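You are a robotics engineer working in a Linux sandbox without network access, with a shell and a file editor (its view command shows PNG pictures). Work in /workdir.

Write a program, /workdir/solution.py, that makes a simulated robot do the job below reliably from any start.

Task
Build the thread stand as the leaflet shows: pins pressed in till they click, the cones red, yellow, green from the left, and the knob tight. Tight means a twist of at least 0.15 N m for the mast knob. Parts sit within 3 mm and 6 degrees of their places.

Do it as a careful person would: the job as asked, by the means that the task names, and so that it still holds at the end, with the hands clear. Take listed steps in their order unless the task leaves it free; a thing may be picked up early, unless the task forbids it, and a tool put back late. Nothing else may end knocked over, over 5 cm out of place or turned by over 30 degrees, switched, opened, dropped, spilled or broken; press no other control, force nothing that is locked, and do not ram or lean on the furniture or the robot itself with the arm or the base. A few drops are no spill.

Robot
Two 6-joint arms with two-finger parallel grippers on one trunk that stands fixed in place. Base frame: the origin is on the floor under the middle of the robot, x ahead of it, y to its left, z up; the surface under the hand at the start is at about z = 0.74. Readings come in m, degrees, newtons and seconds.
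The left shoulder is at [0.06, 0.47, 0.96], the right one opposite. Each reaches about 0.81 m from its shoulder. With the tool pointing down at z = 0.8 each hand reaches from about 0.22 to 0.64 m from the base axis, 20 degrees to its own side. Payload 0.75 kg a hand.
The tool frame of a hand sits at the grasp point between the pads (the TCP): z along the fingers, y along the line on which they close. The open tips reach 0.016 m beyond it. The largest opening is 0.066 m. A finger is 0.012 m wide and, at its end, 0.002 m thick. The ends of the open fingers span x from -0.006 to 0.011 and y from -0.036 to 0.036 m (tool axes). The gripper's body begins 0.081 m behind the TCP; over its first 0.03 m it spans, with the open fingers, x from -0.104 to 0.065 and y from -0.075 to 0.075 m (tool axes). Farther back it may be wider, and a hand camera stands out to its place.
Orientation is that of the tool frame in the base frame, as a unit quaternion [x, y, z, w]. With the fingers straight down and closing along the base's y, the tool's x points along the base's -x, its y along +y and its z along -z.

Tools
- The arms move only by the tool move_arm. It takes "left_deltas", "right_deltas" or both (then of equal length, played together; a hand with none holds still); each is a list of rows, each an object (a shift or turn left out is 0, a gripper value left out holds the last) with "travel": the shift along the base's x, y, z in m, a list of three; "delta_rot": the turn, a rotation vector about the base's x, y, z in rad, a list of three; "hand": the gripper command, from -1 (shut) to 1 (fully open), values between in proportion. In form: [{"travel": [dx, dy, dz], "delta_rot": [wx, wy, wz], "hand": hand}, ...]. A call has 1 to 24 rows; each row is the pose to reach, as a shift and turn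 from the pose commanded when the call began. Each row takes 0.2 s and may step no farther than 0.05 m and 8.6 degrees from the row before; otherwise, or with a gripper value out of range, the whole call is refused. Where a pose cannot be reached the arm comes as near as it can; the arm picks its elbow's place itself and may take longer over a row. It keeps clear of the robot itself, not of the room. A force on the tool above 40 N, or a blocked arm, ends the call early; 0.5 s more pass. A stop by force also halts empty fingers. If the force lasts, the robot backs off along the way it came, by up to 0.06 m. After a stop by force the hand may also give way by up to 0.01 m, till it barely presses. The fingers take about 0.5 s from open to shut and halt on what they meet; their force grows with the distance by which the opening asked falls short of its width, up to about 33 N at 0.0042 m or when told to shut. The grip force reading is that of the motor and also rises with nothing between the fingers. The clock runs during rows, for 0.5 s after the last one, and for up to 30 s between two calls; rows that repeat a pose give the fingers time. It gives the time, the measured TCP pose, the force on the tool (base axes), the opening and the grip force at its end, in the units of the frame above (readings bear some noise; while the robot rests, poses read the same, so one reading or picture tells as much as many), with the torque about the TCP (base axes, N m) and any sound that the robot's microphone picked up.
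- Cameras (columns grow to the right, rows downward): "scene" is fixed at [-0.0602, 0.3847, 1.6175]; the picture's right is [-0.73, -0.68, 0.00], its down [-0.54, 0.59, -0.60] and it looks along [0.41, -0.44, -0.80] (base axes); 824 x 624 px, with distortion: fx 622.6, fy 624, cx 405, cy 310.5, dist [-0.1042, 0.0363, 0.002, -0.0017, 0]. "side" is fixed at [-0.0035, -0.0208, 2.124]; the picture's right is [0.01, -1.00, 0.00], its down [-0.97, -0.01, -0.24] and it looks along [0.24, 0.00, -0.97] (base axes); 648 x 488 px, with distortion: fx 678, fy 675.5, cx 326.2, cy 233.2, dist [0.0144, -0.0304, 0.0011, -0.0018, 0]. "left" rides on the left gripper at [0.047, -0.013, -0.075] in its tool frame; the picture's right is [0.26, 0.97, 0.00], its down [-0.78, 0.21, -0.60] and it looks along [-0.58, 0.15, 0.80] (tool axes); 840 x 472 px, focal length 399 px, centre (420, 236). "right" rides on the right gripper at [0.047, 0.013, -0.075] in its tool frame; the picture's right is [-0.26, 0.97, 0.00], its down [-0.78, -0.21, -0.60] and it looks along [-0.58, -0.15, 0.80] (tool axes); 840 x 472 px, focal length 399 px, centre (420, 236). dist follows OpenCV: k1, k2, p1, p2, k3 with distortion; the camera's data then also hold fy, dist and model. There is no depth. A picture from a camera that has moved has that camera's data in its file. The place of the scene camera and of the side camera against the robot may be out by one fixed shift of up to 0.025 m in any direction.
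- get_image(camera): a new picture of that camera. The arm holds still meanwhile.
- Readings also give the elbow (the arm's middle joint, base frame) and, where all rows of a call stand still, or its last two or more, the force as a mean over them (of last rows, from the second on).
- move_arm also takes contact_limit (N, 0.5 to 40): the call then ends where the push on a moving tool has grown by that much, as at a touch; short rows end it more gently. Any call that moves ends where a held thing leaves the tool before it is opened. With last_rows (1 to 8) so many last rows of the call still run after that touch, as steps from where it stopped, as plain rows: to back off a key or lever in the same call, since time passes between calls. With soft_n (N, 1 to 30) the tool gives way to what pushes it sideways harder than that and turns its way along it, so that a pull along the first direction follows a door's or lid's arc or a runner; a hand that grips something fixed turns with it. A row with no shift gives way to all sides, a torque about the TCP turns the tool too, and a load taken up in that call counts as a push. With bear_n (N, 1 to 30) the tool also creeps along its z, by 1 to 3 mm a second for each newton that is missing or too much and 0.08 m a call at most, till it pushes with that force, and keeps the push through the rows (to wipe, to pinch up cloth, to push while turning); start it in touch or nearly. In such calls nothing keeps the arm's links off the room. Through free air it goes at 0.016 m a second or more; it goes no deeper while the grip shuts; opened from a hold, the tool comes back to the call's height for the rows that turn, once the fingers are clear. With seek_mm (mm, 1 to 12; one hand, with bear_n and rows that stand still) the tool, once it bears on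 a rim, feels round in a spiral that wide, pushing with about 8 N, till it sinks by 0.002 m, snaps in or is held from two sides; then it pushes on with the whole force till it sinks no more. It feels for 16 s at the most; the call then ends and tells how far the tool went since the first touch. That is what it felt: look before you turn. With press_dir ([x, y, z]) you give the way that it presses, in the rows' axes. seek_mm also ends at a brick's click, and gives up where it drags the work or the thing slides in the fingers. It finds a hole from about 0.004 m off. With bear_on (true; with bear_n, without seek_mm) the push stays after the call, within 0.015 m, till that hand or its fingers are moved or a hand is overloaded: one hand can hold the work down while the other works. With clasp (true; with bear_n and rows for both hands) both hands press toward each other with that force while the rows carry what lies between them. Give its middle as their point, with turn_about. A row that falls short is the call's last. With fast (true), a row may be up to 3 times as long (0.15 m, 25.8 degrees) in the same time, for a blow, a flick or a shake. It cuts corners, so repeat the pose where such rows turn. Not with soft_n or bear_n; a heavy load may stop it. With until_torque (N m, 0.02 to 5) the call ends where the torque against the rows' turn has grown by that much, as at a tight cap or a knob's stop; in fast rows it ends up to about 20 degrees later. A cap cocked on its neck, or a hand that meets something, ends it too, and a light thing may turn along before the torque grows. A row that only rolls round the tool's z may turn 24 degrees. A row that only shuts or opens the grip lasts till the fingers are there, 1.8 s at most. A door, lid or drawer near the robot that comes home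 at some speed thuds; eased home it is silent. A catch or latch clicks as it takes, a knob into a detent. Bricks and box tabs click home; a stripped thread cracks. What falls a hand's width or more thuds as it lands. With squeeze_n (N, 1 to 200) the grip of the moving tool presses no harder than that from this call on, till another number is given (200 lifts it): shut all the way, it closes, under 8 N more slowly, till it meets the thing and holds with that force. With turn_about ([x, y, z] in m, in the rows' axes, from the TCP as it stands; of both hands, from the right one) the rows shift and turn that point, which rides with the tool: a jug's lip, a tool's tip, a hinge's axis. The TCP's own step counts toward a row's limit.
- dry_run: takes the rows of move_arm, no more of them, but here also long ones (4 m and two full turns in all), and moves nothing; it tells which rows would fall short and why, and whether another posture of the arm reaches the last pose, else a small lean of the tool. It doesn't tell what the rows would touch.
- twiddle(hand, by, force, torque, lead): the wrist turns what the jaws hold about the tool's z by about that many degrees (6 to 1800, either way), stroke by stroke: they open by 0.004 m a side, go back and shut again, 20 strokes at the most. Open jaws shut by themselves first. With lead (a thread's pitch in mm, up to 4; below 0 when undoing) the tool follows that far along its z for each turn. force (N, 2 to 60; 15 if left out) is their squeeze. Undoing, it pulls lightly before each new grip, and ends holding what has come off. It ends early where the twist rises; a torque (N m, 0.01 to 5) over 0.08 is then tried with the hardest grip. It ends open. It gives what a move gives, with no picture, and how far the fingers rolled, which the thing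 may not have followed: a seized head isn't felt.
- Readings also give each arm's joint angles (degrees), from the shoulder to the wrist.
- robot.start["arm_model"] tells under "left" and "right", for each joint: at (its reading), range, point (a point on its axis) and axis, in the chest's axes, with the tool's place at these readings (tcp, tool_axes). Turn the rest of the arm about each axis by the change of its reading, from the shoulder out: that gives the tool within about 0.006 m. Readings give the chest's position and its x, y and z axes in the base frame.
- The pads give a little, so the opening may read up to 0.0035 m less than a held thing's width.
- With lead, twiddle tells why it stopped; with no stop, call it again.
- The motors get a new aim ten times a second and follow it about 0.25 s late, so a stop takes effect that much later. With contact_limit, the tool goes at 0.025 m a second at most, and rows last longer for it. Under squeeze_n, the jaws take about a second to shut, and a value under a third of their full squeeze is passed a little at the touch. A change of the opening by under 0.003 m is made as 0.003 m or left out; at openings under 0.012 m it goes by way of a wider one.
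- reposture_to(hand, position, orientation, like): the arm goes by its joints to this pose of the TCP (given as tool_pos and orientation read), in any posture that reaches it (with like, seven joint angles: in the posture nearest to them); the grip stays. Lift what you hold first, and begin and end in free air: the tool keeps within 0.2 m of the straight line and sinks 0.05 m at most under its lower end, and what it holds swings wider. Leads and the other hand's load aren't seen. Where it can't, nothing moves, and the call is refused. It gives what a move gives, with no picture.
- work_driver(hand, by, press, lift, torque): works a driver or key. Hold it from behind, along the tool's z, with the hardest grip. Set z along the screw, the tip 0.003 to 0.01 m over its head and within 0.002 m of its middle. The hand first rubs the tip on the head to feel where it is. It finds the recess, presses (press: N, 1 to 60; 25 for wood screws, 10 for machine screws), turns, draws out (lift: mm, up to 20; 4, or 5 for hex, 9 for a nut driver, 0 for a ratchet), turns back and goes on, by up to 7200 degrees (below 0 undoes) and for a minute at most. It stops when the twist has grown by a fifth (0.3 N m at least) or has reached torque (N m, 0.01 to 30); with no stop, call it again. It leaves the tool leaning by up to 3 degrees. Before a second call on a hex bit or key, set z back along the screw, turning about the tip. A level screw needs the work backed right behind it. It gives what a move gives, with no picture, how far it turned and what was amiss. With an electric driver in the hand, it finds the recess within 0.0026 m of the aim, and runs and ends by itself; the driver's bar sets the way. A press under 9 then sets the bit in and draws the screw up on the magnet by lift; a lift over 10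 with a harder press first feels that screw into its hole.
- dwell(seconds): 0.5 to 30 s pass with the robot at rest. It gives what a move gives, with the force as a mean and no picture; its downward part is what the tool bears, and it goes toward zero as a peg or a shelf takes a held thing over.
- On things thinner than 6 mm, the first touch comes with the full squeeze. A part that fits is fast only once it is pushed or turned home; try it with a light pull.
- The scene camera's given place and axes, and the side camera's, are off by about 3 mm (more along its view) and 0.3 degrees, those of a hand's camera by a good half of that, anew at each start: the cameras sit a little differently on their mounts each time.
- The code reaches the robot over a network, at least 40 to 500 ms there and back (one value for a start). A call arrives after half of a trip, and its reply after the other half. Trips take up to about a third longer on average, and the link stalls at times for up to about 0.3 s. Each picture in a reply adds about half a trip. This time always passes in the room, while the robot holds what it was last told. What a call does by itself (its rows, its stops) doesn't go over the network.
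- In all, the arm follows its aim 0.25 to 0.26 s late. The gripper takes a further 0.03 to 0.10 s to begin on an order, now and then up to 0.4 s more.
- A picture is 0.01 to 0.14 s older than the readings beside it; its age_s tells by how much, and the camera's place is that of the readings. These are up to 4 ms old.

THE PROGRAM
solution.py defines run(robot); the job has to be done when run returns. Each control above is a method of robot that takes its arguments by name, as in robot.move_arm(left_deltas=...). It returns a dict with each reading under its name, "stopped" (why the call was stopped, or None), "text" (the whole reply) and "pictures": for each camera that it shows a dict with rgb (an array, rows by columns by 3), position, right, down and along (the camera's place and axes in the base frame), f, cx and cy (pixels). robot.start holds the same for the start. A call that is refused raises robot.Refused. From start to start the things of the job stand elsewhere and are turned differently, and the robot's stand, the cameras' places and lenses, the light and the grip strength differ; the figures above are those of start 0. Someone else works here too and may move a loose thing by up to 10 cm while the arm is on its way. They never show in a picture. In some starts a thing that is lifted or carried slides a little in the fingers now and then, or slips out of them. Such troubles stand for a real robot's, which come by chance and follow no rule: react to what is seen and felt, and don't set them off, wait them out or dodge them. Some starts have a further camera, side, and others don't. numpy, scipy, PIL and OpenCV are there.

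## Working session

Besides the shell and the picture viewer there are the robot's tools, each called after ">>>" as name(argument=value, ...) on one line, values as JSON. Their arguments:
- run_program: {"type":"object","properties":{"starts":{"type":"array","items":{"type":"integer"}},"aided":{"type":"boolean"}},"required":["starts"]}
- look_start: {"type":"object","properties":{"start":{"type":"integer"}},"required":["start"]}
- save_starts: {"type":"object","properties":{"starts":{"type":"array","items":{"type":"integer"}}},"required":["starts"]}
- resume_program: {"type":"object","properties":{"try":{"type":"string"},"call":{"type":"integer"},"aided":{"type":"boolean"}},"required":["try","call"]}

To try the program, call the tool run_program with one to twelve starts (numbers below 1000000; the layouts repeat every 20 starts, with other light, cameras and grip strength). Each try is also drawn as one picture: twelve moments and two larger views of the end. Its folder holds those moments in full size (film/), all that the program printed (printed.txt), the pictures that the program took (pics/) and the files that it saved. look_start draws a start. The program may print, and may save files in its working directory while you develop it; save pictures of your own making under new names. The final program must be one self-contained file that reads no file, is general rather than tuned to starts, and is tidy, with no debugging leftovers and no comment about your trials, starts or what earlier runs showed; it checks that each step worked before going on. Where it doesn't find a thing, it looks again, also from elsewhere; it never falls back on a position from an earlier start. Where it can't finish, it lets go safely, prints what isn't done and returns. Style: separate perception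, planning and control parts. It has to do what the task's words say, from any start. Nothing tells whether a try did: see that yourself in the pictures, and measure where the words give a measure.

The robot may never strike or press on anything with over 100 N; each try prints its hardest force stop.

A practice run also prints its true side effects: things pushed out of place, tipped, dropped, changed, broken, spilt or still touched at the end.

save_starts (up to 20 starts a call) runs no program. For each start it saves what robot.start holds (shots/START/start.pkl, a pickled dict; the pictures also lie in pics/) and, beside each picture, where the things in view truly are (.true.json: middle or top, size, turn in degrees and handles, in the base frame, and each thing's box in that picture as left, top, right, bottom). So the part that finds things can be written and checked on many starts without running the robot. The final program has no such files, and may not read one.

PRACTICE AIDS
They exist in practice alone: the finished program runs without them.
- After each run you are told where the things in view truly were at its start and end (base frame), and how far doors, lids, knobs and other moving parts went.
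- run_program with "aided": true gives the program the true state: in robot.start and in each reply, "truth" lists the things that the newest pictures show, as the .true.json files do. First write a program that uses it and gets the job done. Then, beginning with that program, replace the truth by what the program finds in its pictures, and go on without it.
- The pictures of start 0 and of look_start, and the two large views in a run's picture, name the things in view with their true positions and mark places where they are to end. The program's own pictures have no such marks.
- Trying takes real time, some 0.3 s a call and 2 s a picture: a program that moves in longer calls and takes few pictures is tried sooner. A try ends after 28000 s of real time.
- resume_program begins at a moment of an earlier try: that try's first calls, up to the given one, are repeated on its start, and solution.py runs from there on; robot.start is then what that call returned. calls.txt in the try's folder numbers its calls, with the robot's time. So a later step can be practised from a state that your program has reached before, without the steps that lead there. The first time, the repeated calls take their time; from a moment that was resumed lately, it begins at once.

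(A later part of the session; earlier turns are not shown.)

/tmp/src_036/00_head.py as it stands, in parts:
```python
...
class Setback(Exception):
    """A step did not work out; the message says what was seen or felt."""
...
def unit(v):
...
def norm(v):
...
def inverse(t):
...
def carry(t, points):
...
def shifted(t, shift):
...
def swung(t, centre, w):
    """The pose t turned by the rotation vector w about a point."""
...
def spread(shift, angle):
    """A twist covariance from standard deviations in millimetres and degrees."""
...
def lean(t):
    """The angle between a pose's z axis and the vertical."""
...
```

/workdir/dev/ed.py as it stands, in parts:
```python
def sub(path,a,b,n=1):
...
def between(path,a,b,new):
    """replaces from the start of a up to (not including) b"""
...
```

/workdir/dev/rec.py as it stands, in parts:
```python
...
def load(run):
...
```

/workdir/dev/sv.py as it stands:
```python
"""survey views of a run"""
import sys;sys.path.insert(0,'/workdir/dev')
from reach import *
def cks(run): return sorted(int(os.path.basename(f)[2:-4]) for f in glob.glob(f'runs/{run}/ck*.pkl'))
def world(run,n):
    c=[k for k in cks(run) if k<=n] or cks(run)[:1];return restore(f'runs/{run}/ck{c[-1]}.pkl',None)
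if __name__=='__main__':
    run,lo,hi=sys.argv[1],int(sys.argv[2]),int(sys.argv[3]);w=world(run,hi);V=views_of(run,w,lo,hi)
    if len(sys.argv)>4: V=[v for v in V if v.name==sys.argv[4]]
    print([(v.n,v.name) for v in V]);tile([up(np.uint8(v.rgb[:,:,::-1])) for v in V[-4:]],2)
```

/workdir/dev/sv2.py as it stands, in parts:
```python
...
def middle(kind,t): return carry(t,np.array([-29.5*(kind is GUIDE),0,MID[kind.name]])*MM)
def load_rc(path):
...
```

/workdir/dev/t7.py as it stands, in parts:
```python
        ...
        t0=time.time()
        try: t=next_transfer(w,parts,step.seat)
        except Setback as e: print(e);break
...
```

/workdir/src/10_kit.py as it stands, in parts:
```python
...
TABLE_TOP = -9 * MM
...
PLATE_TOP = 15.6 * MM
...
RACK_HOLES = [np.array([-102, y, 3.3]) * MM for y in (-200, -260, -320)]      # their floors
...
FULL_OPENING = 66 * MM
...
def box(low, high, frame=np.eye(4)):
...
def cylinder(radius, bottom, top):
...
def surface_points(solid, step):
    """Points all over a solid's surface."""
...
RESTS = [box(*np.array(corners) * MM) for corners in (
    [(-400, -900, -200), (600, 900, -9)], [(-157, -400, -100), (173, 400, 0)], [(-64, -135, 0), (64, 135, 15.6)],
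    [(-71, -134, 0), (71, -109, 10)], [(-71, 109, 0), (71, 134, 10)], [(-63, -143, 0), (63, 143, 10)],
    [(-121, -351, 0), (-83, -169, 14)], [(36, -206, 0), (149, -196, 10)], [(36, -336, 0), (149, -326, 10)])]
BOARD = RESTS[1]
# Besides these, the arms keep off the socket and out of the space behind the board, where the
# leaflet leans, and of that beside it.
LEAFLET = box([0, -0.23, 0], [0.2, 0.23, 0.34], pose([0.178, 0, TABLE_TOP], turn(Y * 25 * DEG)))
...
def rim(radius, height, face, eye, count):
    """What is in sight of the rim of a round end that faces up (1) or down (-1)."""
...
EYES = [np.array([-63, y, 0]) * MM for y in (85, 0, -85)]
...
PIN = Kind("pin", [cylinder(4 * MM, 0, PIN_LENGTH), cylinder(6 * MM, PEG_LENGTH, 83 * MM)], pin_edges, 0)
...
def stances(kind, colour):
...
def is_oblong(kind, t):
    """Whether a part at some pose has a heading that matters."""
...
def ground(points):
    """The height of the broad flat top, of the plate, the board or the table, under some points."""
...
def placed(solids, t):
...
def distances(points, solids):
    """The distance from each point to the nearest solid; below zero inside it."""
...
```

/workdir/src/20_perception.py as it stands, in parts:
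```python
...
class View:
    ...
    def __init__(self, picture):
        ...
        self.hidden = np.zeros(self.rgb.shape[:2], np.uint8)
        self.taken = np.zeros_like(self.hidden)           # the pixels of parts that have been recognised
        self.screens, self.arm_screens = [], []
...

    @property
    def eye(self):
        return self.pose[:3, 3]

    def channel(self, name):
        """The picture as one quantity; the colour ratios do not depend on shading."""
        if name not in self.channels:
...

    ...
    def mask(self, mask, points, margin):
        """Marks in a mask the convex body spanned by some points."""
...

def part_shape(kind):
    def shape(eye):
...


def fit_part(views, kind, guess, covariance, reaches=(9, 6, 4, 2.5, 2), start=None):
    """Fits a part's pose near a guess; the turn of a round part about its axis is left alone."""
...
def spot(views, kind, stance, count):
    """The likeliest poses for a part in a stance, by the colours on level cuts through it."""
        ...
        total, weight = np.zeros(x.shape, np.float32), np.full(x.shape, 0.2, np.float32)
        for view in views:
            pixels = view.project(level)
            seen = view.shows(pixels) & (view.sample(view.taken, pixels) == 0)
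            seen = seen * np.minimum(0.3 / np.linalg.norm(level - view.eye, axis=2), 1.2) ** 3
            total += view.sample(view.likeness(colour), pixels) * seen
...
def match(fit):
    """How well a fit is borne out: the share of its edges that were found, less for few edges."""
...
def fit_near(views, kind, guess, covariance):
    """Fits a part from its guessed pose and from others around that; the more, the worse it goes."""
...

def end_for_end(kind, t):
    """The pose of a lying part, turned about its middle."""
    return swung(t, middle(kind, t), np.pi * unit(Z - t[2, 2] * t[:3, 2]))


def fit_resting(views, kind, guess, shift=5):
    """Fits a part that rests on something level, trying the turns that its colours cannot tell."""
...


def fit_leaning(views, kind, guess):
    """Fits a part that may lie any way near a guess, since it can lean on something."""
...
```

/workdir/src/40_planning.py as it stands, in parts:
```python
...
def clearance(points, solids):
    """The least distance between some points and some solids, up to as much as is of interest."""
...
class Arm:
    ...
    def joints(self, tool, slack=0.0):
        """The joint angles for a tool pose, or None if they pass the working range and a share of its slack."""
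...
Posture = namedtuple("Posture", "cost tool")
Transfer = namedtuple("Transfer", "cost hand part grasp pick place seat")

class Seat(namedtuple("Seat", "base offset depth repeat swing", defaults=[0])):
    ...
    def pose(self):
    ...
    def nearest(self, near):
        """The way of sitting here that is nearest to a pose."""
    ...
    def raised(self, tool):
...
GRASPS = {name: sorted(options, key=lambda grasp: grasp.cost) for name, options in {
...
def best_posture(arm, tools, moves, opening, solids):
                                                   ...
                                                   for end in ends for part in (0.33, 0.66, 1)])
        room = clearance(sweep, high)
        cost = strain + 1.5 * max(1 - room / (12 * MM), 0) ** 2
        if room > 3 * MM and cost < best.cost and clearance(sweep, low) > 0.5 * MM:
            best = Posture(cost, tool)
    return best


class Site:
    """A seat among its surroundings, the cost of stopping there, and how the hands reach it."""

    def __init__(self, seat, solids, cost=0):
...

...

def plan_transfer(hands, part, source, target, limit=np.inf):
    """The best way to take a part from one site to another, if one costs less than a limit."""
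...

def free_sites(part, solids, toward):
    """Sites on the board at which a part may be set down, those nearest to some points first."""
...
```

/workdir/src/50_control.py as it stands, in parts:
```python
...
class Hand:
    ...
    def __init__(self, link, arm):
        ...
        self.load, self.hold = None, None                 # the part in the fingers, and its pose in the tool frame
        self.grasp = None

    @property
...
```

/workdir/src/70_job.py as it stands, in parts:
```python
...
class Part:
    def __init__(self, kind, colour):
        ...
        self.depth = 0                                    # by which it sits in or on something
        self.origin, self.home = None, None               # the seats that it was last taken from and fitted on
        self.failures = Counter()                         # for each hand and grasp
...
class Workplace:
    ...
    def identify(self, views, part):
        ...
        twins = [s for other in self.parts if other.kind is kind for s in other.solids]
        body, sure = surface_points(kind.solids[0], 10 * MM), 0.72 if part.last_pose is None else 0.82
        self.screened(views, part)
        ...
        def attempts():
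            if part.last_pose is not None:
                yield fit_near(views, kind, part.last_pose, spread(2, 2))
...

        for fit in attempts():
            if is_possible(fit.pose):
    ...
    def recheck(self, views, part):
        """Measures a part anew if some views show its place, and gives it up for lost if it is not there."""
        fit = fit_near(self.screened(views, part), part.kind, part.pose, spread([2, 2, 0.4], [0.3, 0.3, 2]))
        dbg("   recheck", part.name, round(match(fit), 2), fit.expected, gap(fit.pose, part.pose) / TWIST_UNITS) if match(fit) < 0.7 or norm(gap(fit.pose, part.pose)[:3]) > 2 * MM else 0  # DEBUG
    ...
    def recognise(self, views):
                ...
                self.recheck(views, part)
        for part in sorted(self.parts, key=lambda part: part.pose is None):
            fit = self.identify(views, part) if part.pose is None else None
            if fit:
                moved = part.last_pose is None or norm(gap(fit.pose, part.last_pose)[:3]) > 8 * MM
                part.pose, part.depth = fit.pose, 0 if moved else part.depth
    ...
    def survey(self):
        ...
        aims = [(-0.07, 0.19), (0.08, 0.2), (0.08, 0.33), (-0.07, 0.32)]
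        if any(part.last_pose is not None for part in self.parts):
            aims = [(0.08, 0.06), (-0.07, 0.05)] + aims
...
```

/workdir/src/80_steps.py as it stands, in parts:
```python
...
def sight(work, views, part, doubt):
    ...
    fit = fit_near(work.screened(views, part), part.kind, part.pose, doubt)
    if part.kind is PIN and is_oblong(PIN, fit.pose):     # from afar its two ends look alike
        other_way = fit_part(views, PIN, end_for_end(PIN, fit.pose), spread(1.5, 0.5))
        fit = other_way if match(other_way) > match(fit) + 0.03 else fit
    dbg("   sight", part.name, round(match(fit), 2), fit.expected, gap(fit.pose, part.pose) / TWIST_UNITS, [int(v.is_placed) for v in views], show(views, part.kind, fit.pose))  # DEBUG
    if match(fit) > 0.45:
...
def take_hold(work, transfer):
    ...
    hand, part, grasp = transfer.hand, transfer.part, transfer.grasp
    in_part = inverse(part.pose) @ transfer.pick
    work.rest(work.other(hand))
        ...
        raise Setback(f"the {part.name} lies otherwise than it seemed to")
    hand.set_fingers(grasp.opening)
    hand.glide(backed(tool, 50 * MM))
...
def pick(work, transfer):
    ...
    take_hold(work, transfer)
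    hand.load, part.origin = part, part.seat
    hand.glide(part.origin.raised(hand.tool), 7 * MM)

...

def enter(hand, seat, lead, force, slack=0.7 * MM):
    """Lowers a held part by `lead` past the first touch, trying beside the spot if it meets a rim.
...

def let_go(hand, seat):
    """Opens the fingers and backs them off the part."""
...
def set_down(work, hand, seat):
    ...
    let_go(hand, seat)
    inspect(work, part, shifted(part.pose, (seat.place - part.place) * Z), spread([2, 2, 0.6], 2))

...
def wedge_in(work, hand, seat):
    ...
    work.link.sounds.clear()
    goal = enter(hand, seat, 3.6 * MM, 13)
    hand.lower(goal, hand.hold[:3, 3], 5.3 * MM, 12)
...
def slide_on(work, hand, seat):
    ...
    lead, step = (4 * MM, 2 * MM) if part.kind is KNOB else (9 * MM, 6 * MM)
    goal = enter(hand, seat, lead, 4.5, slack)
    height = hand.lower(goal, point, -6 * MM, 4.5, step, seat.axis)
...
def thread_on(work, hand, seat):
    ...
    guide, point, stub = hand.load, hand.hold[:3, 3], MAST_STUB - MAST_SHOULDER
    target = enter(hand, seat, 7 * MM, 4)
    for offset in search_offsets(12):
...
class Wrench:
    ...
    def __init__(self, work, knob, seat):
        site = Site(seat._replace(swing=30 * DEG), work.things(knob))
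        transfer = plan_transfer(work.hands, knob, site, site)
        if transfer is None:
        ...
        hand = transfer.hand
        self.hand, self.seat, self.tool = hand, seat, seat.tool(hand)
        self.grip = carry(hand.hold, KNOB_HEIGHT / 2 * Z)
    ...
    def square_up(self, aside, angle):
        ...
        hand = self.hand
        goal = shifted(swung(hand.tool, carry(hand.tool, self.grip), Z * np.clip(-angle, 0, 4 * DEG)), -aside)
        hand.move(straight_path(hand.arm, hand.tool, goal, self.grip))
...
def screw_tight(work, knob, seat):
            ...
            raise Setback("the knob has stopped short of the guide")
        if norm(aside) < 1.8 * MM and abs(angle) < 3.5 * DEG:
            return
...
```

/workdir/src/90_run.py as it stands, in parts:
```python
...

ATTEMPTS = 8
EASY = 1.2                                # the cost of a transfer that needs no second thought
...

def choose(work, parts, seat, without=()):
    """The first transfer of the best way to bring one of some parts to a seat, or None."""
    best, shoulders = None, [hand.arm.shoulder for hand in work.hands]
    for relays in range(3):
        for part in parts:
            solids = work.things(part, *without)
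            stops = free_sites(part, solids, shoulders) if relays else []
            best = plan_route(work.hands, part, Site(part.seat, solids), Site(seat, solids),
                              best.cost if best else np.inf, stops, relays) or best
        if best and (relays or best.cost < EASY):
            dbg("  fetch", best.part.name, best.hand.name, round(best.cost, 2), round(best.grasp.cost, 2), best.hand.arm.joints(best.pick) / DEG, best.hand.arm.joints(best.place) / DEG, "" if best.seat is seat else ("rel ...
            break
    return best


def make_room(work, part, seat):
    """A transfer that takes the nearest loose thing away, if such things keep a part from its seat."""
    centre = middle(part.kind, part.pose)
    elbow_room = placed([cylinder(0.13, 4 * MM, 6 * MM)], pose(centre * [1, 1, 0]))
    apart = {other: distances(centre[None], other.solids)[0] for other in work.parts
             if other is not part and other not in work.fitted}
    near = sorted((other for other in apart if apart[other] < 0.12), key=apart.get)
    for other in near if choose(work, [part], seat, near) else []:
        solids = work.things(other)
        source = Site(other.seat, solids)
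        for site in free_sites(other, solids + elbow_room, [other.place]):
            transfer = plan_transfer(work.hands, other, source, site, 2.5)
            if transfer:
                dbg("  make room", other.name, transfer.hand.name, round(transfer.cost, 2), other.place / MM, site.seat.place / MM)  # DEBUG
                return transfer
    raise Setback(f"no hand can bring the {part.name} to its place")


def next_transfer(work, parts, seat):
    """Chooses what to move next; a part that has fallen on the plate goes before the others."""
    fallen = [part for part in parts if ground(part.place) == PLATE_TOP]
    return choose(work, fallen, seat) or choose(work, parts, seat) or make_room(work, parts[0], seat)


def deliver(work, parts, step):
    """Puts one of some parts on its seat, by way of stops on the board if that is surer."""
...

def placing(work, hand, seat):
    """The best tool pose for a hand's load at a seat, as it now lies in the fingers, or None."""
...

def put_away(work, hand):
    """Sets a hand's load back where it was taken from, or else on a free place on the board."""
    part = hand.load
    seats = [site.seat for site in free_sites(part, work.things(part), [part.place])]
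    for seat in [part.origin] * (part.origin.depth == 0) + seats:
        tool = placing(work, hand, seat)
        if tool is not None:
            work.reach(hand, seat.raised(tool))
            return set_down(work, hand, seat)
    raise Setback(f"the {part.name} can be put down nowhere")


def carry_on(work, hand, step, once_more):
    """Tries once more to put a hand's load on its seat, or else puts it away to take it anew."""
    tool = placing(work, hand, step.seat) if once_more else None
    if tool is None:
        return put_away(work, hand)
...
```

View /tmp/m.png

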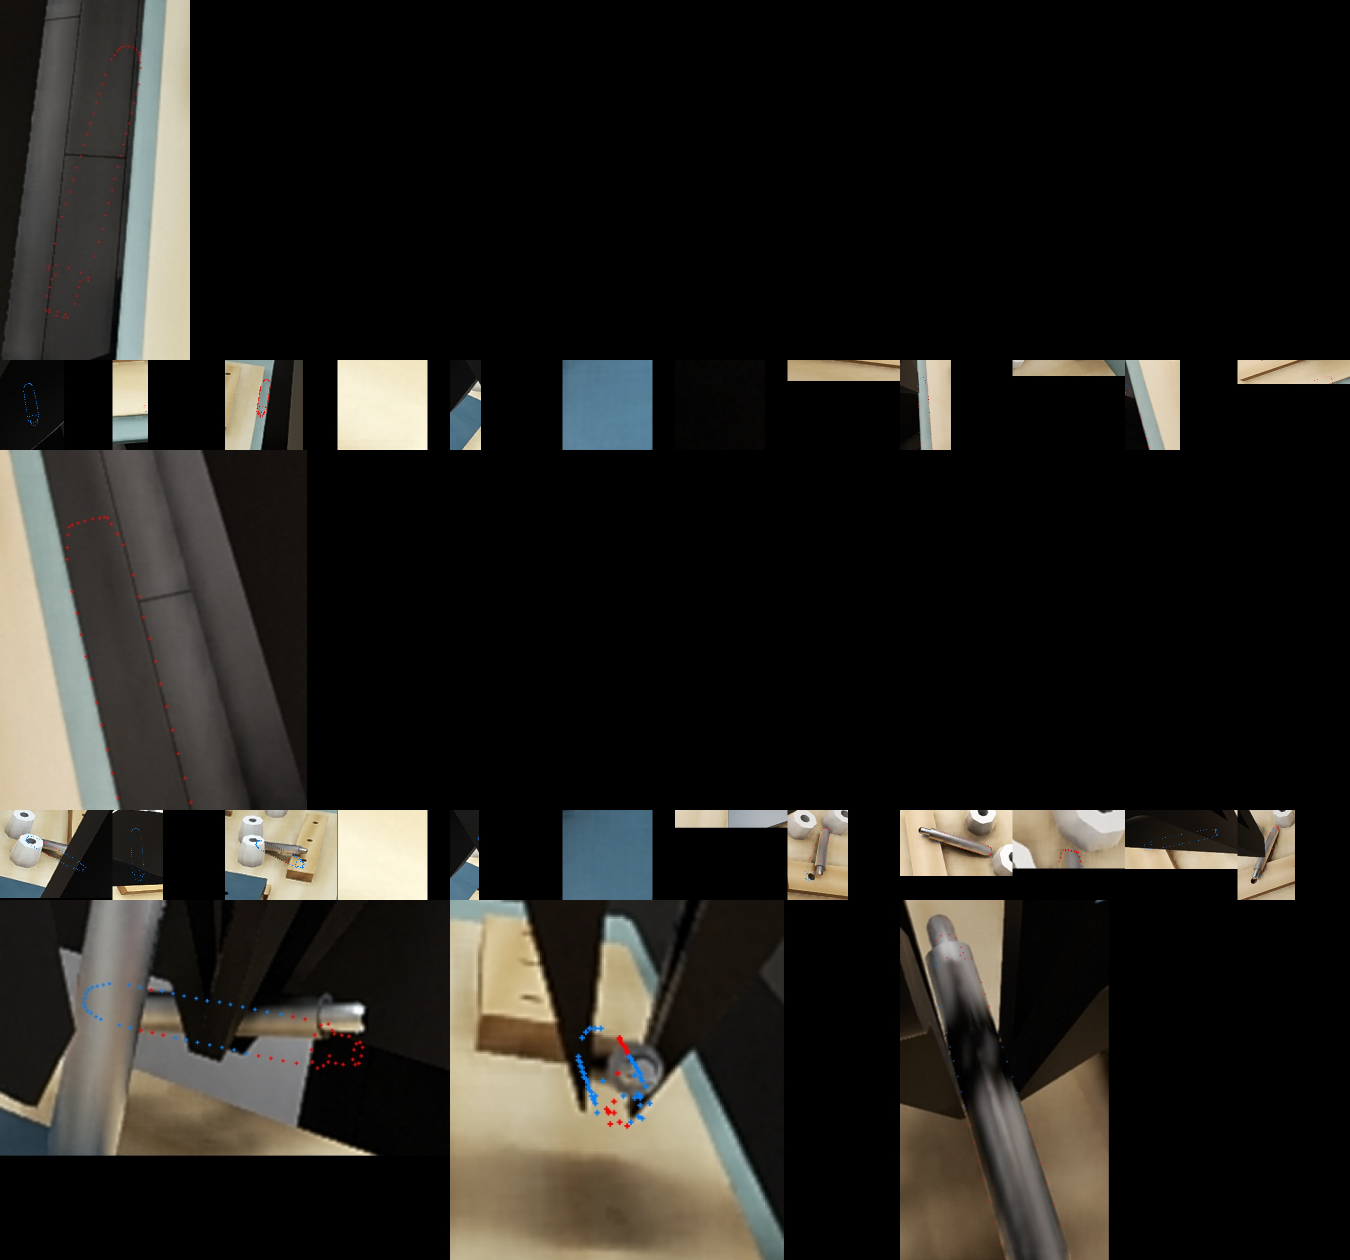

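```bash
cd /workdir; head -48 runs/038_start16/dbg.txt | cut -c1-150; cat dev/trace.py
```

```text
STEP 0 pin 44 99.9
  fetch pin right 1.33 0.77 [ 64.96  12.99 124.36 -32.22  39.13  89.69] [63.21 56.81 43.7  -0.41 58.66  2.75] 
   sight pin 0.72 55 [-0.44  0.08 -0.14  0.05 -0.06 -0.  ] [1] s001
   width 0.0104 hold err [ 1.14  0.05 -0.08 -0.28 -0.06  0.47]
   sight pin 0.74 139 [ 0.22  1.35  0.31  0.19 -0.2  -0.  ] [1, 1, 1] s002
    peck [0. 0. 0.] [ 0.77 -0.05 14.42] 1.4
      lower 0.0 [ 0.29  0.66 12.02] 1.1 ([0.353, 0.117, 0.81], 1, -33.0)
      lower 0.0 [ 0.88  2.28 12.35] 2.4 ([0.353, 0.118, 0.81], 2, -33.0)
      lower 1.0 [-0.37  1.84 11.14] 1.6 ([0.352, 0.118, 0.809], 1, -33.0)
      lower 0.0 [-0.37  1.73 11.03] 2.8 ([0.352, 0.118, 0.809], 1, -33.0)
      lower 0.8 [-0.32  1.62 11.02] 0.6 ([0.352, 0.118, 0.809], 1, -33.0)
      lower 1.7 [ 0.08  1.73 11.02] 4.9 ([0.352, 0.118, 0.809], 1, -33.0)
      lower 2.5 [ 0.43  2.31 10.69] 4.1 ([0.353, 0.118, 0.809], 1, -33.0)
      lower 3.3 [ 0.57  2.06 10.68] 4.4 ([0.353, 0.118, 0.808], 1, -33.0)
      lower 6.6 [ 0.04  0.49 10.92] 8.1 ([0.352, 0.117, 0.808], 2, -34.0)
      lower 9.9 [-0.72 -1.13 10.73] 12.0 ([0.352, 0.116, 0.808], 3, -34.0)
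      lower 13.1 [-1.18 -2.77 10.55] 16.4 ([0.352, 0.115, 0.808], 4, -35.0)
    peck [-0.44  0.41  0.  ] [-0.46 -0.62 13.04] -2.3
      lower 0.0 [-0.11 -0.04 12.2 ] -1.3 ([0.353, 0.117, 0.81], 6, -35.0)
      lower 0.5 [-0.08  0.32 10.55] -0.6 ([0.353, 0.117, 0.809], 6, -35.0)
      lower 0.0 [-0.19  0.18 10.62] -1.4 ([0.353, 0.117, 0.809], 6, -35.0)
      lower 0.9 [ 0.    0.34 10.6 ] 0.4 ([0.353, 0.117, 0.809], 6, -35.0)
      lower 1.8 [ 0.69  0.15 10.48] -0.6 ([0.353, 0.117, 0.809], 6, -35.0)
      lower 2.7 [ 1.34  1.42 10.48] 1.4 ([0.354, 0.118, 0.809], 6, -35.0)
      lower 3.6 [ 0.83 -0.46 10.37] 1.3 ([0.353, 0.117, 0.809], 6, -35.0)
      lower 6.8 [ 0.9  -0.31 10.35] 8.5 ([0.353, 0.117, 0.809], 6, -35.0)
      lower 10.1 [-0.1  -1.87 10.24] 11.4 ([0.353, 0.116, 0.808], 7, -36.0)
    peck [ 0.07 -0.85  0.  ] [ 0.02 -0.25 14.24] 3.2
      lower 0.0 [-0.5  -1.19 10.44] 2.8 ([0.354, 0.116, 0.808], 6, -36.0)
      lower 0.0 [-0.15 -0.59 10.46] 3.9 ([0.354, 0.117, 0.808], 6, -36.0)
      lower 0.9 [ 0.75  0.88 10.36] 5.1 ([0.354, 0.117, 0.809], 5, -37.0)
      lower 1.8 [ 0.91  1.12 10.35] 5.5 ([0.354, 0.117, 0.809], 5, -37.0)
      lower 2.6 [ 1.55  2.57 10.31] 7.7 ([0.355, 0.118, 0.809], 4, -38.0)
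      lower 3.6 [ 2.14  3.46 10.27] 12.6 ([0.355, 0.118, 0.809], 3, -38.0)
      lower 6.8 [ 1.65  2.28 10.12] 12.0 ([0.355, 0.118, 0.809], 4, -39.0)
      lower 10.0 [ 1.38  1.6  10.01] 15.6 ([0.355, 0.117, 0.809], 5, -39.0)
      lower 13.2 [1.05 0.57 9.81] 20.6 ([0.354, 0.117, 0.809], 5, -39.0)
    peck [0.63 0.82 0.  ] [-0.17 -0.58 12.59] 0.0
      lower 0.0 [ 0.25  0.39 10.36] 2.2 ([0.355, 0.119, 0.809], 5, -40.0)
      lower 0.0 [ 0.23  0.36 10.17] 2.0 ([0.355, 0.119, 0.809], 5, -40.0)
      lower 0.8 [0.47 0.86 9.81] 2.2 ([0.355, 0.119, 0.809], 5, -40.0)
      lower 1.6 [0.57 0.89 9.5 ] 2.0 ([0.355, 0.119, 0.809], 5, -40.0)
      lower 2.3 [0.54 0.82 9.49] 4.5 ([0.355, 0.119, 0.809], 5, -40.0)
      lower 3.2 [0.58 0.87 9.4 ] 4.4 ([0.355, 0.119, 0.809], 5, -40.0)
      lower 6.4 [0.46 0.58 9.42] 9.7 ([0.355, 0.119, 0.809], 5, -40.0)
      lower 9.7 [-0.67 -1.65  9.33] 11.8 ([0.354, 0.118, 0.808], 7, -40.0)
      lower 12.9 [-1.26 -3.23  9.01] 15.5 ([0.354, 0.117, 0.808], 8, -40.0)
    peck [-1.18 -0.21  0.  ] [ 0.08  0.09 13.8 ] 1.2
"""RUN lo hi NAME: calls with the truth of the thing nearest to a hand"""
import sys;sys.path.insert(0,'/workdir/dev')
import rec,numpy as np
run,lo,hi,name,hand=sys.argv[1],int(sys.argv[2]),int(sys.argv[3]),sys.argv[4],sys.argv[5]
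first,start,L=rec.load('runs/'+run);last=start
for n,nm,a,r in L:
    if 'left_tool_pos' in r: last=r
    if lo<=n<=hi:
        T=[t for t in r.get('truth',[]) if name in t['name']];p=np.array(last[hand+'_tool_pos'])
        t=min(T,key=lambda t:np.linalg.norm(t['centre']-p)) if T else {}
        rows=a.get('left_deltas') or a.get('right_deltas') or []
        print(n,nm[:4],('L' if 'left_deltas' in a else 'R' if 'right_deltas' in a else a.get('camera','')[:1]),len(rows),'%.1f'%last['time_s'],p,last[hand+'_width'],last[hand+'_joint angles'] if len(sys.argv)>6 else last[hand+'_wrist_force'],t.get('centre'),t.get('tilt'),t.get('yaw'),r.get('heard') or '',(r.get('stopped') or '')[:70])
```

```bash
cd /workdir; cat > dev/pecks.py <<'EOF'
import glob,re,sys,numpy as np
def vec(s): return np.array(s.split(),float)
R=[]
for f in sorted(glob.glob(sys.argv[1]+'/dbg.txt')):
    step=None;cur=None
    for l in open(f):
        if l.startswith('STEP'): step=int(l.split()[1])
        if 'peck' in l: cur=[];R.append((f,step,l.split(']')[0].split('[')[1],cur))
        elif 'lower' in l and cur is not None:
            m=re.match(r'\s*lower (\S+) \[([^\]]*)\] (\S+)',l);cur.append((float(m[1]),vec(m[2]),float(m[3])))
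        else: cur=None
for f,step,off,c in R:
    if step is None or step>2 or not c: continue
    h=[x[1][2] for x in c];ok=min(h)<8
    i=next((i for i,x in enumerate(c) if x[1][2]<11.2),len(c)-1);j=next((i for i,x in enumerate(c) if x[1][2]<8.5),len(c)-1)
    if not ok or j-i>2 or max(x[0] for x in c[:j+1])>1.5: print(f[5:-8],step,'OK ' if ok else 'MISS','aside %.1f'%np.hypot(*c[i][1][:2]),'steps',j-i,'push %.1f'%max(x[0] for x in c[:j+1]),'force %.1f'%max(x[2] for x in c[:j+1]),'h',np.round(h[i:j+1],1))
print(sum(1 for r in R if r[1] is not None and r[1]<3))
EOF
python dev/pecks.py 'runs/03[4-8]*'
```

```text
034_start1 1 OK  aside 0.3 steps 4 push 2.8 force 7.4 h [10.   9.4  8.8  8.8  8.5]
034_start1 2 OK  aside 0.3 steps 4 push 1.5 force 8.2 h [11.1  9.9  8.8  8.8  8.4]
034_start10 0 OK  aside 0.5 steps 4 push 3.8 force 8.1 h [10.4  9.9  9.9  9.7  7.6]
034_start10 1 OK  aside 1.3 steps 5 push 5.9 force 8.5 h [10.7 10.4 10.3  9.8  8.8  7.9]
034_start10 2 OK  aside 0.5 steps 4 push 1.4 force 8.9 h [10.8  9.9  8.8  8.7  8.2]
034_start11 0 OK  aside 1.1 steps 3 push 2.9 force 7.8 h [9.6 8.8 8.7 8.1]
034_start11 1 OK  aside 0.8 steps 5 push 2.4 force 4.9 h [10.8  9.6  9.3  9.1  8.8  8.3]
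034_start11 2 OK  aside 0.4 steps 3 push 2.2 force 7.5 h [9.7 9.2 8.9 8.4]
034_start2 0 OK  aside 0.6 steps 3 push 2.1 force 5.8 h [9.6 9.2 8.8 8. ]
034_start2 1 OK  aside 0.6 steps 0 push 3.1 force 6.7 h [7.7]
034_start2 2 OK  aside 0.6 steps 3 push 1.6 force 5.6 h [10.3  9.6  8.8  8.1]
035_start13 0 OK  aside 0.9 steps 6 push 3.8 force 7.4 h [10.5 10.1  9.6  9.2  8.6  8.5  7.2]
035_start13 1 OK  aside 0.2 steps 3 push 1.3 force 5.9 h [10.7  9.8  8.7  8.2]
035_start13 2 MISS aside 2.5 steps 3 push 7.5 force 15.3 h [11.2 11.2 11.1 11. ]
035_start13 2 OK  aside 0.2 steps 3 push 1.2 force 6.4 h [10.6  9.5  9.   8.1]
035_start14 0 OK  aside 0.5 steps 3 push 2.3 force 7.6 h [10.1  9.8  8.9  8.1]
035_start14 1 OK  aside 1.0 steps 5 push 6.1 force 8.0 h [11.  10.9 11.  10.9  9.   6.7]
035_start14 2 OK  aside 0.5 steps 4 push 3.3 force 6.0 h [10.4 10.3  9.5  8.8  6.6]
035_start3 0 OK  aside 0.6 steps 6 push 3.9 force 9.3 h [9.9 9.2 9.2 9.2 8.8 8.9 7.8]
035_start3 1 OK  aside 1.7 steps 5 push 3.9 force 4.5 h [10.6 10.3  9.6  9.4  9.2  7.4]
035_start3 2 OK  aside 0.8 steps 3 push 2.1 force 5.7 h [10.3  9.7  8.8  8.2]
035_start4 0 OK  aside 1.1 steps 1 push 6.4 force 3.8 h [10.5  8.5]
035_start4 1 OK  aside 0.4 steps 5 push 3.0 force 5.8 h [10.   9.6  9.4  9.2  9.   7.9]
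035_start4 2 OK  aside 0.3 steps 5 push 3.5 force 9.4 h [11.  10.3  9.5  9.1  8.8  7.9]
035_start5 0 OK  aside 1.0 steps 4 push 2.3 force 5.9 h [9.5 9.2 8.8 8.8 8.4]
035_start5 2 OK  aside 0.3 steps 4 push 3.8 force 6.5 h [10.   9.9  9.2  8.6  7.2]
035_start6 1 OK  aside 0.6 steps 5 push 2.3 force 4.5 h [10.3  9.1  9.1  8.5  8.5  8.4]
036_start12 0 OK  aside 0.6 steps 6 push 3.5 force 6.1 h [10.4 10.2  9.9  9.9  9.4  8.6  6.3]
036_start15 0 OK  aside 0.6 steps 3 push 2.8 force 8.8 h [10.1  9.8  8.8  8.2]
036_start15 1 OK  aside 0.3 steps 4 push 2.4 force 6.4 h [9.9 9.6 9.4 8.6 8.4]
036_start15 2 OK  aside 0.6 steps 4 push 2.3 force 4.3 h [11.  10.   9.7  9.3  8.3]
036_start16 1 OK  aside 0.6 steps 3 push 1.9 force 6.5 h [9.7 9.3 8.8 8.1]
036_start17 0 OK  aside 0.3 steps 5 push 3.0 force 6.3 h [9.5 9.5 9.3 9.2 8.6 7.4]
036_start17 1 OK  aside 0.3 steps 4 push 3.1 force 7.4 h [9.9 9.9 9.3 8.8 7.8]
036_start8 1 OK  aside 1.4 steps 4 push 1.8 force 6.3 h [11.2  9.6  9.5  8.8  8.2]
036_start9 0 OK  aside 0.2 steps 3 push 1.1 force 7.8 h [10.6  9.1  8.5  8. ]
036_start9 1 OK  aside 0.1 steps 3 push 0.4 force 3.3 h [11.2  9.6  8.6  8.5]
036_start9 2 OK  aside 0.9 steps 3 push 1.8 force 7.3 h [9.6 8.7 8.6 8.4]
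037_start15 1 OK  aside 0.9 steps 2 push 3.5 force 6.1 h [9.2 8.9 8.3]
037_start15 2 OK  aside 0.8 steps 4 push 1.8 force 11.5 h [10.4  9.8  9.1  8.7  6. ]
037_start16 0 OK  aside 0.8 steps 3 push 1.6 force 3.6 h [9.4 9.2 9.  7.4]
037_start16 1 MISS aside 1.3 steps 6 push 13.2 force 17.0 h [10.9 10.9 10.9 11.  10.9 10.9 10.3]
037_start16 1 MISS aside 0.6 steps 5 push 8.9 force 14.9 h [10.6 10.4 10.3 10.4 10.4 10.4]
037_start18 1 OK  aside 0.4 steps 5 push 2.9 force 7.4 h [10.9 10.2  9.5  9.   8.5  8. ]
037_start18 1 OK  aside 0.7 steps 6 push 3.5 force 10.1 h [11.2 10.   9.8  9.7  9.3  9.   7.6]
037_start19 0 OK  aside 0.2 steps 5 push 3.1 force 9.2 h [9.9 9.8 9.4 9.1 8.8 7.4]
037_start20 0 OK  aside 0.4 steps 5 push 3.6 force 9.3 h [10.3  9.8  9.2  9.1  8.9  8.2]
037_start20 1 OK  aside 0.2 steps 4 push 3.4 force 6.5 h [10.2 10.   9.8  8.8  8.3]
037_start21 0 OK  aside 1.2 steps 4 push 2.2 force 5.5 h [11.2  8.8  8.8  8.8  8.2]
037_start21 1 OK  aside 0.7 steps 4 push 1.9 force 5.4 h [10.9  9.7  9.4  8.9  7.6]
038_start16 0 MISS aside 1.9 steps 8 push 13.1 force 16.4 h [11.1 11.  11.  11.  10.7 10.7 10.9 10.7 10.6]
038_start16 0 MISS aside 0.3 steps 7 push 10.1 force 11.4 h [10.6 10.6 10.6 10.5 10.5 10.4 10.4 10.2]
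038_start16 0 MISS aside 1.3 steps 8 push 13.2 force 20.6 h [10.4 10.5 10.4 10.4 10.3 10.3 10.1 10.   9.8]
038_start16 0 MISS aside 0.5 steps 8 push 12.9 force 15.5 h [10.4 10.2  9.8  9.5  9.5  9.4  9.4  9.3  9. ]
038_start16 0 MISS aside 1.7 steps 6 push 9.2 force 16.0 h [9.  9.5 9.2 9.  9.  9.  8.5]
038_start16 0 MISS aside 0.3 steps 2 push 0.0 force 2.4 h [10.8  9.4  8.5]
038_start16 0 MISS aside 1.3 steps 6 push 9.2 force 15.1 h [8.8 8.7 8.6 8.7 8.6 8.6 8.2]
038_start16 0 OK  aside 0.7 steps 3 push 0.8 force 6.1 h [11.   9.2  8.9  8.4]
038_start16 0 OK  aside 0.1 steps 7 push 3.1 force 6.5 h [10.8 11.  10.   9.9  9.7  9.7  9.1  8. ]
038_start16 2 OK  aside 0.2 steps 3 push 0.7 force 11.1 h [10.5 10.   9.1  8.4]
038_start18 1 MISS aside 1.9 steps 5 push 8.4 force 14.9 h [10.9 10.9 10.9 10.9 10.7 10.5]
038_start18 1 OK  aside 1.3 steps 4 push 2.7 force 5.9 h [9.1 8.5 8.7 8.7 8.3]
038_start18 2 OK  aside 0.4 steps 5 push 3.6 force 8.3 h [11.1  9.7  9.7  9.5  8.9  7.7]
038_start19 0 OK  aside 1.1 steps 4 push 1.6 force 5.8 h [10.6  9.1  8.9  8.9  8.4]
038_start19 1 OK  aside 0.8 steps 3 push 0.9 force 4.9 h [10.4  9.1  8.6  7.9]
038_start19 2 OK  aside 0.1 steps 3 push 1.1 force 6.5 h [10.1  9.7  8.8  8.1]
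038_start21 0 OK  aside 0.6 steps 5 push 3.0 force 5.2 h [10.4  9.9  9.5  9.6  9.3  8.5]
038_start22 1 OK  aside 1.2 steps 4 push 2.1 force 3.9 h [9.8 9.2 9.  8.7 7.7]
038_start22 2 OK  aside 0.4 steps 4 push 0.8 force 7.8 h [10.9  9.7  9.6  8.8  8.3]
038_start23 0 OK  aside 0.5 steps 3 push 1.7 force 5.9 h [8.6 8.5 8.5 8.2]
88
```

```bash
cd /workdir; cat dev/sv3.py; cat > /tmp/a.py <<'EOF'
import sys;sys.path.insert(0,'/workdir/dev')
from sv2 import *
import sol
sol.dump_survey=lambda *a:0
for path in ['runs/038_start23/rc574.pkl','runs/038_start23/rc93.pkl']:
    w,V,T=load_rc(path)
    print([(np.round(np.array(c)/MM),t) for n,c,t in T if 'pin' in n])
    part=[p for p in w.parts if p.pose is None][0];w.screened(V,part)
    for v,s in product(V,[s for p in w.parts for s in p.solids]): v.mask(v.taken,surface_points(s,50*MM),2)
    c=[np.array(c) for n,c,t in T if 'pin' in n and t>20][0]
    for st in stances(PIN,'grey')[1:3]:
      for g in spot(V,PIN,st,5):
        f=fit_resting(V,PIN,g);d=norm(sol.middle(PIN,g)-c)/MM
        if d<25:
            l=fit_leaning(V,PIN,g);print(round(d),round(match(f),2),f.expected,round(match(l),2),l.expected,sol.middle(PIN,l.pose)/MM,lean(l.pose)/DEG,l.pose[:3,2])
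        else: print(round(d),round(match(f),2),f.expected)
EOF
python /tmp/a.py
```

```text
import sys;sys.path.insert(0,'/workdir/dev')
from sv2 import *
sol.dump_survey=lambda *a:0
if '-v' not in sys.argv: sol.dbg=lambda *a:0
for p in [a for a in sys.argv[1:] if a!='-v']:
    w,V,T=load_rc(p);lost=[q for q in w.parts if q.pose is None];t0=time.time();M={}
    f0=w.identify
    def idf(v,q):
        f=f0(v,q);M[q]=f and match(f);return f
    w.identify=idf;w.recognise(V)
    print(p[5:],'%.0fs'%(time.time()-t0),' '.join(q.name[:3]+(':--' if q.pose is None else ':%.2f/%.1f'%(M[q],err(q.kind,q.pose,T)[0])+(' t%.0f/%s'%(lean(q.pose)/DEG,err(q.kind,q.pose,T)[1]) if q.last_pose is not None else '')) for q in M))
[(array([-21.,   1.,  49.]), 2), (array([ -65., -222.,   15.]), 104), (array([-20.,  85.,  49.]), 0)]
359 0.19 351
364 0.18 349
355 0.13 360
370 0.16 395
9 0.66 161 0.83 192 [ -64.58 -222.47   14.41] 104.03799292141458 [ 0.87 -0.42 -0.24]
92 0.41 161
359 0.14 399
111 0.21 318
124 0.28 345
363 0.11 365
[(array([-102., -260.,   46.]), 0), (array([-102., -320.,   46.]), 0), (array([ -65., -222.,   15.]), 104)]
132 0.29 281
121 0.31 291
109 0.3 296
144 0.23 267
97 0.27 299
128 0.16 274
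117 0.22 286
140 0.19 268
106 0.21 299
307 0.45 534
```

```bash
cd /workdir; rm -rf /tmp/src_038; cp -r src /tmp/src_038; cat > /tmp/e.py <<'EOF'
import sys;sys.path.insert(0,'/workdir/dev')
from ed import *
# ---- planning: routes, soft low clearance
sub('40_planning.py','Transfer = namedtuple("Transfer", "cost hand part grasp pick place seat")',
 'Transfer = namedtuple("Transfer", "hand part grasp source pick seat place")\nRoute = namedtuple("Route", "cost transfers")')
between('40_planning.py','        room = clearance(sweep, high)\n','class Site:','''        room = clearance(sweep, high)
        cost = strain + 1.5 * max(1 - room / (12 * MM), 0) ** 2
        if room > 3 * MM and cost < best.cost:
            over = clearance(sweep, low)                  # the fingers may brush these if they must
            cost += 0 if over > 0.5 * MM else 3 - 2 * over / MM
            best = Posture(cost, tool) if over > -1.5 * MM and cost < best.cost else best
    return best


''')
between('40_planning.py','def plan_transfer(','def free_sites(','''def plan_direct(hands, part, source, target, limit=np.inf):
    """The best route of one transfer from one site to another, if one costs less than a limit."""
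    best, sites = None, sorted((target, source), key=lambda site: -len(site.postures))
    for grasp, hand in product(GRASPS[part.kind.name], hands):
        cost = grasp.cost + part.failures[hand.name, id(grasp)]
        for site in sites:
            cost += site.posture(hand, grasp).cost if cost < limit else 0
        if cost < limit:
            pick, place = (site.posture(hand, grasp).tool for site in (source, target))
            transfer = Transfer(hand, part, grasp, source.seat, pick, target.seat, place)
            limit, best = cost, Route(cost, [transfer])
    return best


def plan_route(hands, part, source, target, limit, stops, relays):
    """The best route from site to site with so many stops at the most, if one costs less than a limit."""
    best = plan_direct(hands, part, source, target, limit)
    for stop in stops if relays else []:
        left = (best.cost - 0.1 if best else limit) - stop.cost
        last = plan_direct(hands, part, stop, target, left)
        first = last and plan_route(hands, part, source, stop, left - last.cost, stops, relays - 1)
        if first:
            best = Route(first.cost + stop.cost + last.cost, first.transfers + last.transfers)
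    return best


''')
# ---- perception
between('20_perception.py','def end_for_end(','def fit_resting(','''def end_for_end(kind, t):
    """The pose of a part with its ends swapped, turned about its middle."""
    return swung(t, middle(kind, t), np.pi * unit(Z - t[2, 2] * t[:3, 2] + 1e-3 * t[:3, 0]))


''')
sub('10_kit.py','BOARD = RESTS[1]\n','BOARD = RESTS[1]\nBEFORE_BOARD = box([-0.6, -0.9, TABLE_TOP], [-0.165, 0.9, TABLE_TOP])\n')
between('70_job.py','        body, sure = surface_points','        for fit in attempts():','''        body = np.vstack([surface_points(solid, 10 * MM) for solid in kind.solids])
        sure = 0.72 if part.last_pose is None else 0.82
        self.screened(views, part)
        fits, resting = [], []

        def attempts():
            if part.last_pose is not None:
                yield fit_near(views, kind, part.last_pose, spread(2, 2))
            for hole in RACK_HOLES if kind is PIN else []:
                yield fit_resting(views, kind, pose(hole), 2)
            for stance in stances(kind, part.colour):
                for guess in spot(views, kind, stance, 5):
                    resting.append(fit_resting(views, kind, guess))
                    yield resting[-1]
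            if part.last_pose is not None:
                likeliest = sorted(resting, key=match, reverse=True)[:5]
                yield from (fit_leaning(views, kind, fit.pose) for fit in likeliest)

        def is_possible(t):
            """Whether the part would rest on something there, and not be in anything."""
            points, centre = carry(t, body), middle(kind, t)[None]
            return (clearance(points, RESTS + others) < 3 * MM and clearance(points, others) > -4 * MM
                    and clearance(centre, RESTS + twins) > 2 * MM and clearance(centre, [LEAFLET]) > 18 * MM)

''')
sub('70_job.py','''        for part in sorted(self.parts, key=lambda part: part.pose is None):
''','''        for view in views:
            view.mask(view.taken, surface_points(BEFORE_BOARD, 50 * MM), 0)
        for part in sorted(self.parts, key=lambda part: part.pose is None):
''')
sub('70_job.py','fit = fit_near(self.screened(views, part), part.kind, part.pose, spread([2, 2, 0.4], [0.3, 0.3, 2]))','fit = fit_near(self.screened(views, part), part.kind, part.pose, RESTING)')
sub('20_perception.py','def part_shape(kind):','''RESTING = spread([2, 2, 0.4], [0.3, 0.3, 2])              # the doubt about a part that rests on something


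def part_shape(kind):''')
sub('20_perception.py','# the pixels of parts that have been recognised','# the pixels of things that are accounted for')
# ---- steps
between('80_steps.py','    if part.kind is PIN and is_oblong(PIN, fit.pose):','    dbg("   sight"','''    side_on = [view for view in views if abs(unit(fit.pose[:3, 3] - view.eye) @ fit.pose[:3, 2]) < 0.7]
    if part.kind is PIN and part.has_strayed and side_on:                     # its ends look much alike
        other_way = fit_part(views, PIN, end_for_end(PIN, fit.pose), spread(1, 0.5))
        fit = other_way if match(other_way) > match(fit) + 0.03 else fit
''')
sub('70_job.py','''    @property
    def seat(self):''','''    @property
    def has_strayed(self):
        return self.last_pose is not None

    @property
    def seat(self):''')
sub('70_job.py','sure = 0.72 if part.last_pose is None else 0.82','sure = 0.82 if part.has_strayed else 0.72')
sub('70_job.py','if part.last_pose is not None:','if part.has_strayed:',0)
sub('70_job.py','moved = part.last_pose is None or','moved = not part.has_strayed or')
sub('70_job.py','any(part.last_pose is not None for','any(part.has_strayed for')
between('80_steps.py','    in_part = inverse(part.pose) @ transfer.pick','    hand.set_fingers(grasp.opening)','''    in_part = inverse(transfer.source.nearest(part.pose)) @ transfer.pick
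    work.rest(work.other(hand))
    hand.set_fingers(FULL_OPENING)
    work.reach(hand, backed(part.pose @ in_part))
    confirm(work, [work.look(hand)], part, spread(2, 1.5) if part.depth else RESTING)
    tool = part.pose @ in_part
    if norm(gap(tool, transfer.pick)[3:]) > 20 * DEG:
        raise Setback(f"the {part.name} lies otherwise than it seemed to")
''')
sub('80_steps.py','''    hand.load, part.origin = part, part.seat
    hand.glide(part.origin.raised(hand.tool), 7 * MM)''','''    hand.load, hand.origin, hand.first_hold = part, part.seat, hand.hold
    hand.glide(hand.origin.raised(hand.tool), 7 * MM)''')
sub('70_job.py','''        self.origin, self.home = None, None               # the seats that it was last taken from and fitted on''','''        self.home = None                                  # the seat that it is fitted on''')
sub('50_control.py','''        self.grasp = None
''','''        self.grasp, self.origin, self.first_hold = None, None, None       # how and where that was taken
''')
between('80_steps.py','def enter(hand','def let_go(','''def enter(hand, seat, stages, slack=0.7 * MM, tries=6):
    """Lowers a held part past the first touch, trying beside the spot if it meets a rim.

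    Each stage is a depth that it has to reach, and the force allowed for that. Returns the tool
    pose for the seated part.
    """
    point, target = hand.hold[:3, 3], seat.tool(hand)
    for offset in search_offsets(tries):
        goal = shifted(target, offset)
        hand.approach(shifted(goal, (seat.depth + 3 * MM) * seat.axis), point, tolerance=slack)
        dbg("    peck", offset / MM, -hand.miss(goal, point) / MM, hand.force)  # DEBUG
        floors = [(seat.depth - lead, force) for lead, force in stages]
        if all(hand.lower(goal, point, floor, force, axis=seat.axis) < floor for floor, force in floors):
            return goal
        hand.ease()
    raise Setback(f"the {hand.load.name} does not go on")


''')
sub('80_steps.py','goal = enter(hand, seat, 3.6 * MM, 13)','goal = enter(hand, seat, [(1.1 * MM, 7), (3.6 * MM, 13)], tries=3)')
sub('80_steps.py','goal = enter(hand, seat, lead, 4.5, slack)','goal = enter(hand, seat, [(lead, 4.5)], slack)')
sub('80_steps.py','target = enter(hand, seat, 7 * MM, 4)','target = enter(hand, seat, [(7 * MM, 4)])')
sub('80_steps.py','''    inspect(work, part, shifted(part.pose, (seat.place - part.place) * Z), spread([2, 2, 0.6], 2))''',
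'''    inspect(work, part, shifted(seat.nearest(part.pose), (part.place - seat.place) * [1, 1, 0]), RESTING)''')
between('80_steps.py','        transfer = plan_transfer(work.hands, knob','        self.hand, self.seat','''        route = plan_direct(work.hands, knob, site, site)
        if route is None:
            raise Setback("no hand can turn the knob")
        take_hold(work, route.transfers[0])
        hand = route.transfers[0].hand
''')
sub('80_steps.py','np.clip(-angle, 0, 4 * DEG)','np.clip(-angle, -4 * DEG, 4 * DEG)')
sub('80_steps.py','if norm(aside) < 1.8 * MM and abs(angle) < 3.5 * DEG:','if max(norm(aside), norm(aside + angle * EYES[1][0] / 2 * Y)) < 2 * MM and abs(angle) < 3.5 * DEG:')
# ---- the job
between('90_run.py','def choose(','def placing(','''def choose(work, parts, seat, without=()):
    """The best route by which to bring one of some parts to a seat, or None."""
    best, shoulders = None, [hand.arm.shoulder for hand in work.hands]
    for relays in range(3):
        for part in parts:
            solids = work.things(part, *without)
            stops = free_sites(part, solids, shoulders) if relays else []
            best = plan_route(work.hands, part, Site(part.seat, solids), Site(seat, solids),
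                              best.cost if best else np.inf, stops, relays) or best
        if best and (relays or best.cost < EASY):
            [dbg("  fetch", t.part.name, t.hand.name, round(best.cost, 2), round(t.grasp.cost, 2), t.hand.arm.joints(t.pick) / DEG, t.hand.arm.joints(t.place) / DEG, "" if t.seat is seat else ("relay", t.seat.place / MM, t.seat.pose[:3, 2])) for t in best.transfers]  # DEBUG
            break
    return best


def make_room(work, part, seat):
    """A route that takes the nearest loose thing away, if such things keep a part from its seat, or None."""
    centre = middle(part.kind, part.pose)
    elbow_room = placed([cylinder(0.13, 4 * MM, 6 * MM)], pose(centre * [1, 1, 0]))
    apart = {other: distances(centre[None], other.solids)[0] for other in work.parts
             if other is not part and other not in work.fitted}
    near = sorted((other for other in apart if apart[other] < 0.12), key=apart.get)
    for other in near if near and choose(work, [part], seat, near) else []:
        solids = work.things(other)
        source = Site(other.seat, solids)
        for site in free_sites(other, solids + elbow_room, [other.place]):
            route = plan_direct(work.hands, other, source, site, 2.5)
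            if route:
                dbg("  make room", other.name, round(route.cost, 2), other.place / MM, site.seat.place / MM)  # DEBUG
                return route
    return None


def next_route(work, parts, seat):
    """Chooses what to move next; a part that has fallen on the plate goes before the others."""
    fallen = [part for part in parts if ground(part.place) == PLATE_TOP]
    route = choose(work, fallen, seat) or choose(work, parts, seat) or make_room(work, parts[0], seat)
    if route is None:
        parts[0].lose()                                   # so that it is measured anew
        raise Setback(f"no hand can bring the {parts[0].name} to its place")
    return route


def deliver(work, parts, step):
    """Puts one of some parts on its seat, by way of stops on the board if that is surer."""
    for _ in range(4):
        for transfer in next_route(work, parts, step.seat).transfers:
            hand, part, seat = transfer.hand, transfer.part, transfer.seat
            part.failures[hand.name, id(transfer.grasp)] += 1             # till it has worked
            pick(work, transfer)
            bring(work, hand, seat, transfer.place)
            (step.put if seat is step.seat else set_down)(work, hand, seat)
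            part.failures[hand.name, id(transfer.grasp)] -= 1
            if seat is step.seat:
                return


''')
between('90_run.py','def put_away(','def carry_on(','''def put_away(work, hand):
    """Sets a hand's load down where it was taken from, or on a free place, or else just as it was taken."""
    part = hand.load
    seats = [site.seat for site in free_sites(part, work.things(part), [part.place])]
    for seat in [hand.origin] * (hand.origin.depth == 0) + seats:
        tool = placing(work, hand, seat)
        if tool is not None:
            break
    else:
        seat, hand.hold = hand.origin, hand.first_hold
        tool = seat.pose @ inverse(hand.hold)
    work.reach(hand, seat.raised(tool))
    set_down(work, hand, seat)


''')
sub('90_run.py','ATTEMPTS = 8','ATTEMPTS = 10')
EOF
python /tmp/e.py; sed -i 's/next_transfer(w,parts,step.seat)/next_route(w,parts,step.seat).transfers[-1]/' dev/t7.py; (python dev/sv3.py runs/038_start23/rc{93,119,353,379,427,453,574}.pkl runs/038_start21/rc93.pkl &  python dev/sv3.py runs/038_start1[689]/rc*.pkl; wait) 2>&1 | cut -c1-200
```

```text
Still running in the background as job /tmp/bash_jobs.1000/5499b352aad6 (pid 9580).
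```

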